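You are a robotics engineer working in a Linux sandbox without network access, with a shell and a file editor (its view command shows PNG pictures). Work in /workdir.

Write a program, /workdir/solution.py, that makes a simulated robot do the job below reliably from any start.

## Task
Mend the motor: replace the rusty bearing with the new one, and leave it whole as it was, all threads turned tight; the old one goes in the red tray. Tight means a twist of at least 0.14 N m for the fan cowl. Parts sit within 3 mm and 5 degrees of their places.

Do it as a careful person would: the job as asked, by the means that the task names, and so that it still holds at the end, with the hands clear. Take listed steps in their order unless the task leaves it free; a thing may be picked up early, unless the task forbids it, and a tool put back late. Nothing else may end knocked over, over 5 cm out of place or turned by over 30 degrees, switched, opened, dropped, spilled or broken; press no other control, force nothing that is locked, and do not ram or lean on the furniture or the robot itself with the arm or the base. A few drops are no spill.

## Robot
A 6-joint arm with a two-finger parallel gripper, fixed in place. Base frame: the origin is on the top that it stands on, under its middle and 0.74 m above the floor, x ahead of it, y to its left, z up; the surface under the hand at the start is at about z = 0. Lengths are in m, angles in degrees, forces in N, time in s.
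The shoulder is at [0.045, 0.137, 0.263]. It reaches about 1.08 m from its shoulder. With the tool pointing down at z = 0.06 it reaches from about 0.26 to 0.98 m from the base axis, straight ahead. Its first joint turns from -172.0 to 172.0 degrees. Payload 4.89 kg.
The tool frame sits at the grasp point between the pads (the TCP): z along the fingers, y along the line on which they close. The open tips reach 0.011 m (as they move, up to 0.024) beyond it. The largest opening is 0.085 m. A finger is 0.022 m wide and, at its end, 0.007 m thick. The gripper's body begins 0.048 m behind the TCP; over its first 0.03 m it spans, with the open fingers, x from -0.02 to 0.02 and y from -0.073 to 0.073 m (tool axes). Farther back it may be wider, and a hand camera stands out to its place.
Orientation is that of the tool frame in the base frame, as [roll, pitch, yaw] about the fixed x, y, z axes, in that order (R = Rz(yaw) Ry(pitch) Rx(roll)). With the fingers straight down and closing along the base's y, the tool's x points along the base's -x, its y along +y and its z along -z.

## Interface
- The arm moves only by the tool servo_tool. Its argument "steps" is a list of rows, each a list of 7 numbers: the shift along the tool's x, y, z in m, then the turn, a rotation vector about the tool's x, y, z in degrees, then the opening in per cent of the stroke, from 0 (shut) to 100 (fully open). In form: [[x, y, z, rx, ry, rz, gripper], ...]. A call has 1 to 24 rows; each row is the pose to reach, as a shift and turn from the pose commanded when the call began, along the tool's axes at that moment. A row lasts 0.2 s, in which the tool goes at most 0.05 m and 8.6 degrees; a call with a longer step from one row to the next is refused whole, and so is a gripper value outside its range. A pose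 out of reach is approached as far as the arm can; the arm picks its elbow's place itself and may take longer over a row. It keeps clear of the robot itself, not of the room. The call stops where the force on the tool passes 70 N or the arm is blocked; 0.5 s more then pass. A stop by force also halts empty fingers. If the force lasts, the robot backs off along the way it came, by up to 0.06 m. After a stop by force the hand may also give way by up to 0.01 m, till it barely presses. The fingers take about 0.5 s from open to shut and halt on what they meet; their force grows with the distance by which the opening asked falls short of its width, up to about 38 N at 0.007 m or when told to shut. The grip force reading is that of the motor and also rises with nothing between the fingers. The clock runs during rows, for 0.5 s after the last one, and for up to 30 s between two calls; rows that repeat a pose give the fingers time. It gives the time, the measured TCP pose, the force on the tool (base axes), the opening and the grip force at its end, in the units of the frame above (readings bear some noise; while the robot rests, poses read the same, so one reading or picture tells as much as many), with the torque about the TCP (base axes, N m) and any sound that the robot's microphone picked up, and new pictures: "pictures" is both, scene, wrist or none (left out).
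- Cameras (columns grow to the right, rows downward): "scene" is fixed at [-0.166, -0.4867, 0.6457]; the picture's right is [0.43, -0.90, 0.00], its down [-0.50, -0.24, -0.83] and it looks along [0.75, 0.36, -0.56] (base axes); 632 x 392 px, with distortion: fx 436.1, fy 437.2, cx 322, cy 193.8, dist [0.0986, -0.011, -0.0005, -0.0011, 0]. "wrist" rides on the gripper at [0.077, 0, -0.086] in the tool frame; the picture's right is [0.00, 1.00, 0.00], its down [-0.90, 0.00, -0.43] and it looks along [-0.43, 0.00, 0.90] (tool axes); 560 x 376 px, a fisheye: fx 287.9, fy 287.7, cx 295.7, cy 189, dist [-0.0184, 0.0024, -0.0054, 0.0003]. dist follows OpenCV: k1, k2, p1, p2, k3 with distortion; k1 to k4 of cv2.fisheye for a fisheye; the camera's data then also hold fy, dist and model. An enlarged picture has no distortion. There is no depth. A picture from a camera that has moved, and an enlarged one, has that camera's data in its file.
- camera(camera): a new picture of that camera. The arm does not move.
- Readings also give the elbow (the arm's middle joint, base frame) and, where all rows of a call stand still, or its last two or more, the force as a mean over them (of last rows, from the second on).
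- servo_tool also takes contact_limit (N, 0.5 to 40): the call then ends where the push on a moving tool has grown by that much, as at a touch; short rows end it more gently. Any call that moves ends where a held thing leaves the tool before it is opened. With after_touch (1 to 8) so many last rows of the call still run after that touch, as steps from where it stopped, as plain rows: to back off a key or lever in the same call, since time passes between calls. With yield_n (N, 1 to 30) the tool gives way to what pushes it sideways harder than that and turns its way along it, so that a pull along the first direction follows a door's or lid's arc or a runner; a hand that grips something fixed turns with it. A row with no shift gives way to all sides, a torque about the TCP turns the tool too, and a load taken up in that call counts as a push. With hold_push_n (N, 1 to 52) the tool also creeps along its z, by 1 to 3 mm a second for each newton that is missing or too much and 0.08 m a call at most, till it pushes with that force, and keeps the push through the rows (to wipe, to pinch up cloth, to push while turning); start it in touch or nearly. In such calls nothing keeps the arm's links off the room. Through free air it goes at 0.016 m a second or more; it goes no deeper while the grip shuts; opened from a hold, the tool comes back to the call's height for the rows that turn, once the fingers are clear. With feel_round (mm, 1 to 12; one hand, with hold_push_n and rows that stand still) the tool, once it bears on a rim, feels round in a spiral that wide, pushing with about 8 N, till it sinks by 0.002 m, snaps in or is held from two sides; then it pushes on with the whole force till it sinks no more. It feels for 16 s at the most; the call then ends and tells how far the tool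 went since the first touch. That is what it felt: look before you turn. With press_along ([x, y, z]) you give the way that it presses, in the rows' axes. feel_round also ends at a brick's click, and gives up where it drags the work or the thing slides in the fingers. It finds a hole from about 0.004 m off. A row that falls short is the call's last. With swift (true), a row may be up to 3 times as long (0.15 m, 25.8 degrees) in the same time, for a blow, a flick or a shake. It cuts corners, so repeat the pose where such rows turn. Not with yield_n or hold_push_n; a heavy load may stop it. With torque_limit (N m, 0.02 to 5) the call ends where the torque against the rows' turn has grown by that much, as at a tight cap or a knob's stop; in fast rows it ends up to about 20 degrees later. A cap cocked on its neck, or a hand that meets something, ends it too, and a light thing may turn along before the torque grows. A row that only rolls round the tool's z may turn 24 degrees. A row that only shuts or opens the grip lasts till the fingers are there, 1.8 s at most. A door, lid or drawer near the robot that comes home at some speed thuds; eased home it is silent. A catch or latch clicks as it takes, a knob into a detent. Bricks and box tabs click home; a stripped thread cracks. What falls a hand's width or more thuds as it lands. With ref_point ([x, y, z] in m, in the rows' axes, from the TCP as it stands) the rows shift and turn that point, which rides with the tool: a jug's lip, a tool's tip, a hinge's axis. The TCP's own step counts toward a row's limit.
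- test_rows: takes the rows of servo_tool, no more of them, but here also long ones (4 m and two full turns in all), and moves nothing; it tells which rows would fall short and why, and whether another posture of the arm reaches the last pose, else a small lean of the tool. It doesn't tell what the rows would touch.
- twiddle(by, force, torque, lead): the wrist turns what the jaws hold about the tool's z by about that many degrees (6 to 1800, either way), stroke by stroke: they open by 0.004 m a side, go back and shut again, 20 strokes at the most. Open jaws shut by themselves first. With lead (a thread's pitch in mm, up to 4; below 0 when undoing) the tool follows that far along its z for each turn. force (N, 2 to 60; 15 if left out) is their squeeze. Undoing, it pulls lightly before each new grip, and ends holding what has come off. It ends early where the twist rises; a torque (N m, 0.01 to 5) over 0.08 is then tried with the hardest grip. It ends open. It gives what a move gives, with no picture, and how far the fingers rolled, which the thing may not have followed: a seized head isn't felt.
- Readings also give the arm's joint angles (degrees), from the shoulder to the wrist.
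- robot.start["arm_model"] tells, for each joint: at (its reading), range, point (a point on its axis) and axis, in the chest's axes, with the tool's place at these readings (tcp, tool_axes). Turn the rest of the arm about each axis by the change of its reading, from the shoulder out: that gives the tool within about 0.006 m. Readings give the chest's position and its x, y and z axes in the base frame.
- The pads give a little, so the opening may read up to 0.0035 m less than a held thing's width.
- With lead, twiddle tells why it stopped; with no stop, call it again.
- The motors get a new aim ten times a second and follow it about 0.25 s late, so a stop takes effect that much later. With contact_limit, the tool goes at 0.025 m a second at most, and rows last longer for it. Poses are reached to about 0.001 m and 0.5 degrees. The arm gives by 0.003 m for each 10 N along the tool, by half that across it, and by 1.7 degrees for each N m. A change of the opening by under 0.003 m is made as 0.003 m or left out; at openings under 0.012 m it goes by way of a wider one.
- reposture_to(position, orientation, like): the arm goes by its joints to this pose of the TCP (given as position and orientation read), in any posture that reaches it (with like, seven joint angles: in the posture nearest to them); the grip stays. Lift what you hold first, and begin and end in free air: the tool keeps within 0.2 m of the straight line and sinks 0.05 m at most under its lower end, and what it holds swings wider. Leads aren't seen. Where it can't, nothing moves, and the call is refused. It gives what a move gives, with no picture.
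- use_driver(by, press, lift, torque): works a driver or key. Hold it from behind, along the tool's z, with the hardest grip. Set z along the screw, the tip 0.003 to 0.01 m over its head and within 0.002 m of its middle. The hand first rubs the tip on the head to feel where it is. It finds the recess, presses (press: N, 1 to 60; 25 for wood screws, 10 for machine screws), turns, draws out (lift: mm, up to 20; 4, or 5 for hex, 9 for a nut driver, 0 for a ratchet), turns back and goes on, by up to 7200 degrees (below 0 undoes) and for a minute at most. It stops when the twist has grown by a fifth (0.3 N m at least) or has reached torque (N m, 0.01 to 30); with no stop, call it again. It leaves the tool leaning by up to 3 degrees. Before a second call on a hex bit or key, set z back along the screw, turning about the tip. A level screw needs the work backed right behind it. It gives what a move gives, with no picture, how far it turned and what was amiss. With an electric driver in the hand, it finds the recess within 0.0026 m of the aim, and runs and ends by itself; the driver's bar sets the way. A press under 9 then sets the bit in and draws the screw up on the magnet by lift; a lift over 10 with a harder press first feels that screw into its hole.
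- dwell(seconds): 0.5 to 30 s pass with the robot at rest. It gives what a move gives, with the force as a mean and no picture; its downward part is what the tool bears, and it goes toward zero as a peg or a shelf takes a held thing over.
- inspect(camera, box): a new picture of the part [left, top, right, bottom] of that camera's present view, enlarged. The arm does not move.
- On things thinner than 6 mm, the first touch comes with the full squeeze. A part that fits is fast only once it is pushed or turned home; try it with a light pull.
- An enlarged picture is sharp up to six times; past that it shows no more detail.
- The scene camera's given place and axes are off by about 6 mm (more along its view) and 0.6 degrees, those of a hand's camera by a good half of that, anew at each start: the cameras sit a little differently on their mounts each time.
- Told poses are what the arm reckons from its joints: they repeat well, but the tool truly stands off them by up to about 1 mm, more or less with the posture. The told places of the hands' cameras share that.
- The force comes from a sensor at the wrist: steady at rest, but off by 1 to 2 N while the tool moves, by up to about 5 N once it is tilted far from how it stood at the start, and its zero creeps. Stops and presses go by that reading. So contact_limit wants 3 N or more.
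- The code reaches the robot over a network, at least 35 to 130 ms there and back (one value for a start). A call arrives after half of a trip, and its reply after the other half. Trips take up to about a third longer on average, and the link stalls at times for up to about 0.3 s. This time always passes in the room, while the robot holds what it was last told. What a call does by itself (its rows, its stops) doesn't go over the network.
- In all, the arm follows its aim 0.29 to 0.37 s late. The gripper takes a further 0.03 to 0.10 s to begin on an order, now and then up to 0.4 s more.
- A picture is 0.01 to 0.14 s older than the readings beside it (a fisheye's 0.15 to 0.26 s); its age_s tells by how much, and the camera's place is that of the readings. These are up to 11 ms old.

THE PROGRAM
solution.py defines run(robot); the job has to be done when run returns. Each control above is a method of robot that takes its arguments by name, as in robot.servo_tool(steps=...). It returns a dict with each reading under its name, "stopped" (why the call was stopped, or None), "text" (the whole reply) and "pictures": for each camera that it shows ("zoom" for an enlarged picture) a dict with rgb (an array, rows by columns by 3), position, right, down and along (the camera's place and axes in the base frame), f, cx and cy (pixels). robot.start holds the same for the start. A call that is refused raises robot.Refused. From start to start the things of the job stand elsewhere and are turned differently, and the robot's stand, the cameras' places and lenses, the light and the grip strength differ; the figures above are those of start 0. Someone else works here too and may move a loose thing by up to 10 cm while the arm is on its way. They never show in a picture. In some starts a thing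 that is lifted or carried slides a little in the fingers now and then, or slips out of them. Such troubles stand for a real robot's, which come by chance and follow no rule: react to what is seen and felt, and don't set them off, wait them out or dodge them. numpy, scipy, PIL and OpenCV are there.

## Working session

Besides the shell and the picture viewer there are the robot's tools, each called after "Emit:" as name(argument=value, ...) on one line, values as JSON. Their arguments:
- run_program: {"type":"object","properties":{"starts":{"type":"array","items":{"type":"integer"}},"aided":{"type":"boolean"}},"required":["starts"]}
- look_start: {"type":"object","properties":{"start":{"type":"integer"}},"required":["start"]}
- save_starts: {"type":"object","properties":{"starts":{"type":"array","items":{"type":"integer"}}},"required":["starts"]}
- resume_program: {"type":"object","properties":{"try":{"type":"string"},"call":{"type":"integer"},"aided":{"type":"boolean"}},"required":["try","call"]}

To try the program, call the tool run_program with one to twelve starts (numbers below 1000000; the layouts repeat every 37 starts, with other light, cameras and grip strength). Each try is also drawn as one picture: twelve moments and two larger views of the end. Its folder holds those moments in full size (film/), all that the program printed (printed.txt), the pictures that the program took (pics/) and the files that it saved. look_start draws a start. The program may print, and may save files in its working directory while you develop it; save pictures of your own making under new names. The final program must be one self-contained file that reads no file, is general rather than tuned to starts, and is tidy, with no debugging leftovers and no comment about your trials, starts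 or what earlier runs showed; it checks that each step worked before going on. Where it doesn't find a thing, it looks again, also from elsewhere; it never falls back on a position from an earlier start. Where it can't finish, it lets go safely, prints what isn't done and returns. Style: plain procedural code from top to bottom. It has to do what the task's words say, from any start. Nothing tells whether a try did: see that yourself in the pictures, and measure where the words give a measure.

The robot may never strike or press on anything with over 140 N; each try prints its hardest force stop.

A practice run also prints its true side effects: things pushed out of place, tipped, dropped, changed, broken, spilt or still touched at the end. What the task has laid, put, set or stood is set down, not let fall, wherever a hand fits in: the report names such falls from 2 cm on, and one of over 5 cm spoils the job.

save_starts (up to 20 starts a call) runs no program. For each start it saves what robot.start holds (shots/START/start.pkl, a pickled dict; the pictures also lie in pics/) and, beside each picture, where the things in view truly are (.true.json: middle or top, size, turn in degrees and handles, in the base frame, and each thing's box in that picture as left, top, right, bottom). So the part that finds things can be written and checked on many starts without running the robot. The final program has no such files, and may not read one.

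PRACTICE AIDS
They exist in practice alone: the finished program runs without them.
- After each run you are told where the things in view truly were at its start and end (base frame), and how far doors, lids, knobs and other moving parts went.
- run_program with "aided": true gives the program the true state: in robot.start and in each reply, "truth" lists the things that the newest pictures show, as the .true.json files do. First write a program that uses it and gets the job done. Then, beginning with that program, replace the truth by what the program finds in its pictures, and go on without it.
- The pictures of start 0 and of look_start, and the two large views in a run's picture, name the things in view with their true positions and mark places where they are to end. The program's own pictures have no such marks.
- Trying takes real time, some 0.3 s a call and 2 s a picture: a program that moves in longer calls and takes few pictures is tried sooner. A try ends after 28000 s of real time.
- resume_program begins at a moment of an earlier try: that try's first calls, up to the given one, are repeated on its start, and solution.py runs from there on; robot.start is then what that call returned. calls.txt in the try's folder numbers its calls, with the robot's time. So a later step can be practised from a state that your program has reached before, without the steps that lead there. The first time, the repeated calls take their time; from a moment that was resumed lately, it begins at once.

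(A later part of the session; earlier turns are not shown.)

```bash
cd /workdir; cmp dev/main.py solution.py && echo same; ls runs/086_start8050/film | tr '\n' ' '; awk 'NR>195' runs/086_start8050/calls.txt | awk '{t=$2; d=t-p; p=t; printf "%s:%s:%s ", $1, $2, substr($4,1,1)}' | fold -w 220 | head -50
```

```text
same
00_0s.png 01_63s.png 02_160s.png 03_254s.png 04_393s.png 05_611s.png 06_871s.png 07_1213s.png 08_1496s.png 09_1868s.png 10_2188s.png 11_2655s.png 196:439.4:c 197:440.8:s 198:442.1:s 199:444.1:s 200:444.2:i 201:445.6:s 202:445.7:c 203:446.0:i 204:446.1:i 205:446.2:i 206:451.5:s 207:452.9:s 208:458.9:s 209:459.0:i 210:461.6:s 211:466.8:s 212:468.1:s 213:468.2:c 214:
468.5:i 215:468.6:i 216:468.8:i 217:474.0:s 218:475.4:s 219:481.5:s 220:481.6:i 221:484.2:s 222:489.4:s 223:490.8:s 224:490.9:c 225:491.1:i 226:491.2:i 227:491.4:i 228:496.6:s 229:496.7:c 230:497.0:i 231:497.1:i 232:497.
2:i 233:501.5:s 234:501.6:c 235:501.9:i 236:502.0:i 237:502.2:i 238:506.6:s 239:506.7:c 240:507.0:i 241:507.1:i 242:512.4:s 243:515.3:s 244:515.4:c 245:515.7:i 246:515.8:i 247:516.0:i 248:520.4:s 249:520.5:c 250:520.7:i 
251:520.9:i 252:521.0:i 253:525.5:s 254:525.5:c 255:525.8:i 256:526.0:i 257:526.1:i 258:531.3:s 259:534.7:s 260:534.8:c 261:535.0:i 262:535.2:i 263:535.4:i 264:539.8:s 265:539.9:c 266:540.1:i 267:540.3:i 268:540.4:i 269:
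544.7:s 270:544.7:c 271:545.0:i 272:545.1:i 273:545.3:i 274:550.5:s 275:552.9:s 276:553.0:c 277:557.2:s 278:557.3:c 279:561.6:s 280:561.7:c 281:561.9:t 282:563.9:s 283:563.9:i 284:576.7:t 285:578.1:s 286:580.5:s 287:580.
5:i 288:593.7:t 289:596.1:s 290:596.2:i 291:609.0:t 292:611.4:s 293:611.5:i 294:624.7:t 295:627.1:s 296:627.2:i 297:641.5:t 298:646.6:s 299:648.0:s 300:648.1:i 301:662.1:t 302:664.4:s 303:664.5:i 304:677.6:t 305:679.9:s 
306:681.3:s 307:681.4:i 308:695.4:t 309:697.8:s 310:697.9:i 311:711.3:t 312:713.7:s 313:713.8:i 314:727.9:t 315:730.3:s 316:731.7:s 317:731.8:i 318:746.3:t 319:748.7:s 320:748.7:i 321:762.1:t 322:764.5:s 323:765.9:s 324:
766.0:i 325:778.5:t 326:783.7:s 327:788.5:s 328:788.5:i 329:803.0:t 330:805.3:s 331:806.7:s 332:806.8:i 333:819.6:t 334:822.0:s 335:822.1:i 336:836.5:t 337:838.9:s 338:839.0:i 339:853.9:t 340:856.3:s 341:856.3:i 342:870.
5:t 343:872.9:s 344:873.0:i 345:887.2:t 346:889.6:s 347:889.7:i 348:902.4:t 349:904.8:s 350:904.8:i 351:919.2:t 352:924.4:s 353:928.9:s 354:929.0:i 355:941.3:t 356:943.7:s 357:943.8:i 358:957.6:t 359:960.0:s 360:960.1:i 
361:972.3:t 362:974.7:s 363:974.8:i 364:985.2:t 365:987.6:s 366:987.7:i 367:998.6:t 368:1000.9:s 369:1002.3:s 370:1002.4:i 371:1015.8:t 372:1018.1:s 373:1018.2:i 374:1031.7:t 375:1034.1:s 376:1035.5:s 377:1035.5:i 378:10
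62.1:s 379:1062.2:c 380:1066.4:s 381:1066.5:c 382:1070.8:s 383:1070.9:c 384:1072.6:s 385:1077.2:s 386:1083.7:s 387:1087.3:s 388:1088.9:s 389:1090.4:s 390:1091.9:s 391:1093.3:s 392:1094.8:s 393:1099.6:s 394:1101.4:s 395:1
104.2:s 396:1104.2:c 397:1104.5:i 398:1104.6:i 399:1109.9:s 400:1110.0:c 401:1114.1:s 402:1114.2:c 403:1118.4:s 404:1118.5:c 405:1120.0:s 406:1123.2:s 407:1130.0:s 408:1133.6:s 409:1135.2:s 410:1136.7:s 411:1138.3:s 412:
1141.3:s 413:1143.9:s 414:1151.3:s 415:1155.3:s 416:1156.8:s 417:1158.6:s 418:1160.2:s 419:1162.8:s 420:1164.2:s 421:1166.7:s 422:1173.5:s 423:1177.1:s 424:1178.7:s 425:1181.9:s 426:1184.2:s 427:1185.9:s 428:1187.2:s 429
:1188.8:s 430:1190.6:s 431:1192.2:s 432:1192.3:c 433:1192.5:i 434:1192.6:i 435:1194.1:s 436:1199.5:s 437:1199.6:i 438:1201.2:s 439:1203.6:s 440:1206.4:s 441:1212.9:s 442:1216.5:s 443:1216.5:i 444:1218.0:s 445:1219.5:s 44
6:1224.3:s 447:1225.7:s 448:1227.0:s 449:1229.8:s 450:1229.9:c 451:1230.1:i 452:1230.3:i 453:1235.6:s 454:1235.6:c 455:1239.8:s 456:1239.9:c 457:1244.1:s 458:1244.2:c 459:1245.8:s 460:1248.4:s 461:1255.3:s 462:1258.8:s 4
63:1260.4:s 464:1262.0:s 465:1263.6:s 466:1266.5:s 467:1269.1:s 468:1276.5:s 469:1280.7:s 470:1282.2:s 471:1284.0:s 472:1285.6:s 473:1288.2:s 474:1289.5:s 475:1292.1:s 476:1298.9:s 477:1302.5:s 478:1304.1:s 479:1307.2:s 
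480:1309.6:s 481:1314.8:s 482:1316.2:s 483:1319.3:s 484:1326.8:s 485:1329.8:s 486:1331.3:s 487:1333.1:s 488:1334.5:s 489:1336.1:s 490:1339.8:s 491:1341.4:s 492:1344.6:s 493:1349.6:s 494:1349.7:c 495:1349.9:i 496:1350.0:i
 497:1351.5:s 498:1357.9:s 499:1357.9:i 500:1359.6:s 501:1360.9:s 502:1362.5:s 503:1366.1:s 504:1366.2:i 505:1367.8:s 506:1371.0:s 507:1373.7:s 508:1375.1:s 509:1376.6:s 510:1378.6:s 511:1380.0:s 512:1382.0:s 513:1382.0:
i 514:1383.5:s 515:1384.8:s 516:1384.9:c 517:1385.2:i 518:1385.3:i 519:1390.5:s 520:1391.9:s 521:1398.1:s 522:1398.2:i 523:1400.8:s 524:1406.0:s 525:1407.4:s 526:1407.5:c 527:1407.7:i 528:1407.8:i 529:1408.0:i 530:1413.2
:s 531:1414.6:s 532:1420.8:s 533:1420.9:i 534:1423.6:s 535:1428.7:s 536:1430.1:s 537:1430.2:c 538:1430.4:i 539:1430.6:i 540:1430.7:i 541:1436.0:s 542:1436.0:c 543:1436.3:i 544:1436.4:i 545:1436.6:i 546:1440.8:s 547:1440.
9:c 548:1441.2:i 549:1441.3:i 550:1441.5:i 551:1445.7:s 552:1445.8:c 553:1446.0:i 554:1446.1:i 555:1451.4:s 556:1454.4:s 557:1454.5:c 558:1454.7:i 559:1454.8:i 560:1455.0:i 561:1459.4:s 562:1459.5:c 563:1459.7:i 564:1459
.9:i 565:1460.0:i 566:1464.5:s 567:1464.6:c 568:1464.8:i 569:1465.0:i 570:1470.2:s 571:1473.6:s 572:1473.7:c 573:1473.9:i 574:1474.1:i 575:1474.3:i 576:1478.7:s 577:1478.8:c 578:1479.0:i 579:1479.2:i 580:1479.3:i 581:148
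3.6:s 582:1483.7:c 583:1483.9:i 584:1484.1:i 585:1484.2:i 586:1489.5:s 587:1491.8:s 588:1491.9:c 589:1496.1:s 590:1496.2:c 591:1500.4:s 592:1500.5:c 593:1500.6:t 594:1502.6:s 595:1502.7:i 596:1517.1:t 597:1519.5:s 598:15
19.6:i 599:1534.3:t 600:1536.7:s 601:1536.8:i 602:1551.0:t 603:1553.4:s 604:1553.5:i 605:1566.9:t 606:1569.3:s 607:1569.4:i 608:1583.4:t 609:1588.6:s 610:1590.1:s 611:1591.5:s 612:1591.5:i 613:1605.4:t 614:1607.8:s 615:1
607.9:i 616:1622.2:t 617:1624.5:s 618:1625.9:s 619:1626.0:i 620:1638.8:t 621:1641.2:s 622:1641.3:i 623:1655.4:t 624:1657.8:s 625:1657.9:i 626:1673.0:t 627:1675.4:s 628:1675.5:i 629:1690.0:t 630:1692.4:s 631:1693.8:s 632:
1693.8:i 633:1708.2:t 634:1710.6:s 635:1710.7:i 636:1725.4:t 637:1730.6:s 638:1735.3:s 639:1735.4:i 640:1750.6:t 641:1752.9:s 642:1753.0:i 643:1768.1:t 644:1770.5:s 645:1771.9:s 646:1771.9:i 647:1785.5:t 648:1787.8:s 649
:1787.9:i 650:1801.9:t 651:1804.2:s 652:1804.3:i 653:1819.2:t 654:1821.6:s 655:1821.7:i 656:1834.8:t 657:1837.2:s 658:1837.3:i 659:1851.3:t 660:1853.7:s 661:1853.8:i 662:1867.6:t 663:1872.8:s 664:1877.3:s 665:1878.7:s 66
6:1878.8:i 667:1893.3:t 668:1895.7:s 669:1895.8:i 670:1911.5:t 671:1913.8:s 672:1913.9:i 673:1929.6:t 674:1932.0:s 675:1932.1:i 676:1947.3:t 677:1949.6:s 678:1949.7:i 679:1964.6:t 680:1967.0:s 681:1967.1:i 682:1982.7:t 6
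83:1985.1:s 684:1985.2:i 685:2000.2:t 686:2002.6:s 687:2002.7:i 688:2017.3:t 689:2022.5:s 690:2027.2:s 691:2027.3:i 692:2042.9:t 693:2045.3:s 694:2045.4:i 695:2060.7:t 696:2063.1:s 697:2063.2:i 698:2077.3:t 699:2079.7:s 
700:2079.8:i 701:2093.7:t 702:2096.1:s 703:2096.2:i 704:2111.7:t 705:2116.3:s 706:2116.3:i 707:2131.4:t 708:2133.8:s 709:2133.8:i 710:2148.8:t 711:2151.2:s 712:2151.3:i 713:2166.2:t 714:2169.8:s 715:2169.8:i 716:2185.2:t
 717:2187.6:s 718:2187.7:i 719:2202.9:t 720:2205.5:s 721:2205.6:i 722:2220.5:t 723:2225.1:s 724:2225.2:i 725:2240.2:t 726:2242.6:s 727:2242.7:i 728:2257.4:t 729:2259.8:s 730:2259.9:i 731:2275.5:t 732:2277.9:s 733:2278.0:
i 734:2293.7:t 735:2296.1:s 736:2296.2:i 737:2311.8:t 738:2314.2:s 739:2314.3:i 740:2329.9:t 741:2332.3:s 742:2332.3:i 743:2347.8:t 744:2350.2:s 745:2350.3:i 746:2365.6:t 747:2370.7:s 748:2374.3:s 749:2374.4:i 750:2390.0
:t 751:2392.3:s 752:2392.4:i 753:2407.4:t 754:2409.8:s 755:2409.9:i 756:2425.1:t 757:2429.7:s 758:2429.8:i 759:2442.1:t 760:2444.5:s 761:2444.6:i 762:2456.5:t 763:2458.9:s 764:2458.9:i 765:2471.3:t 766:2473.6:s 767:2473.
7:i 768:2487.4:t 769:2489.8:s 770:2489.9:i 771:2503.8:t 772:2506.2:s 773:2506.3:i 774:2519.9:t 775:2523.4:s 776:2523.5:i 777:2538.2:t 778:2543.5:s 779:2548.3:s 780:2548.4:i 781:2562.9:t 782:2565.3:s 783:2565.4:i 784:2578
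.5:t 785:2580.9:s 786:2580.9:i 787:2593.9:t 788:2596.2:s 789:2596.3:i 790:2608.3:t 791:2610.6:s 792:2610.7:i 793:2621.2:t 794:2623.6:s 795:2623.7:i 796:2636.3:t 797:2638.7:s 798:2638.7:i 799:2652.1:t 800:2654.5:s 801:265
4.6:i 
```

View /workdir/runs/086_start8050/film.png

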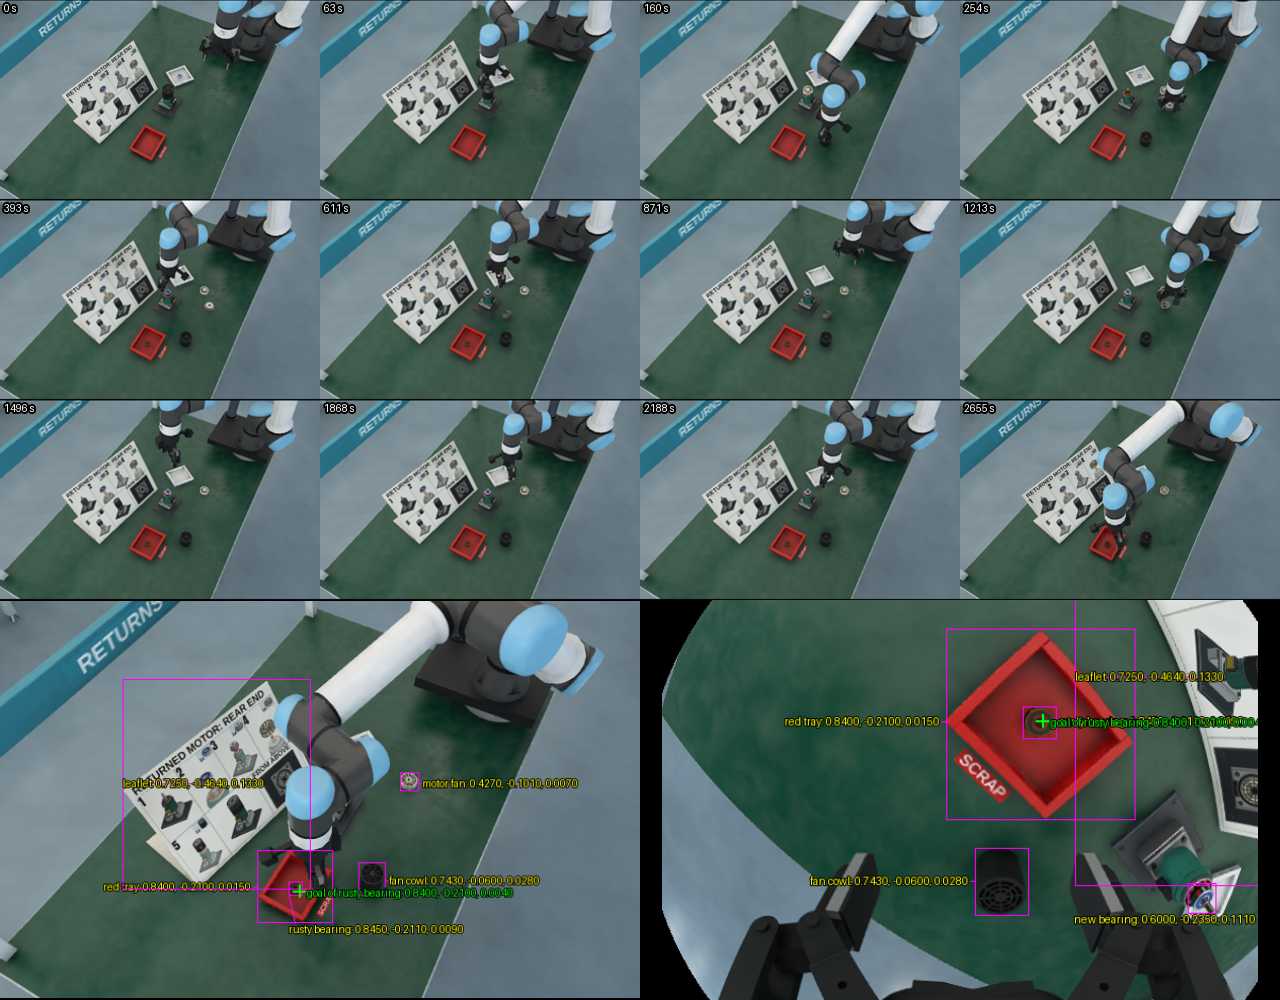

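```bash
cd /workdir && cp runs/085_start8059/solution.py solution.py && cmp solution.py dev/main_v12.py && cmp solution.py runs/084_start8036/solution.py && python -m py_compile solution.py && echo restored
```

```text
restored
```

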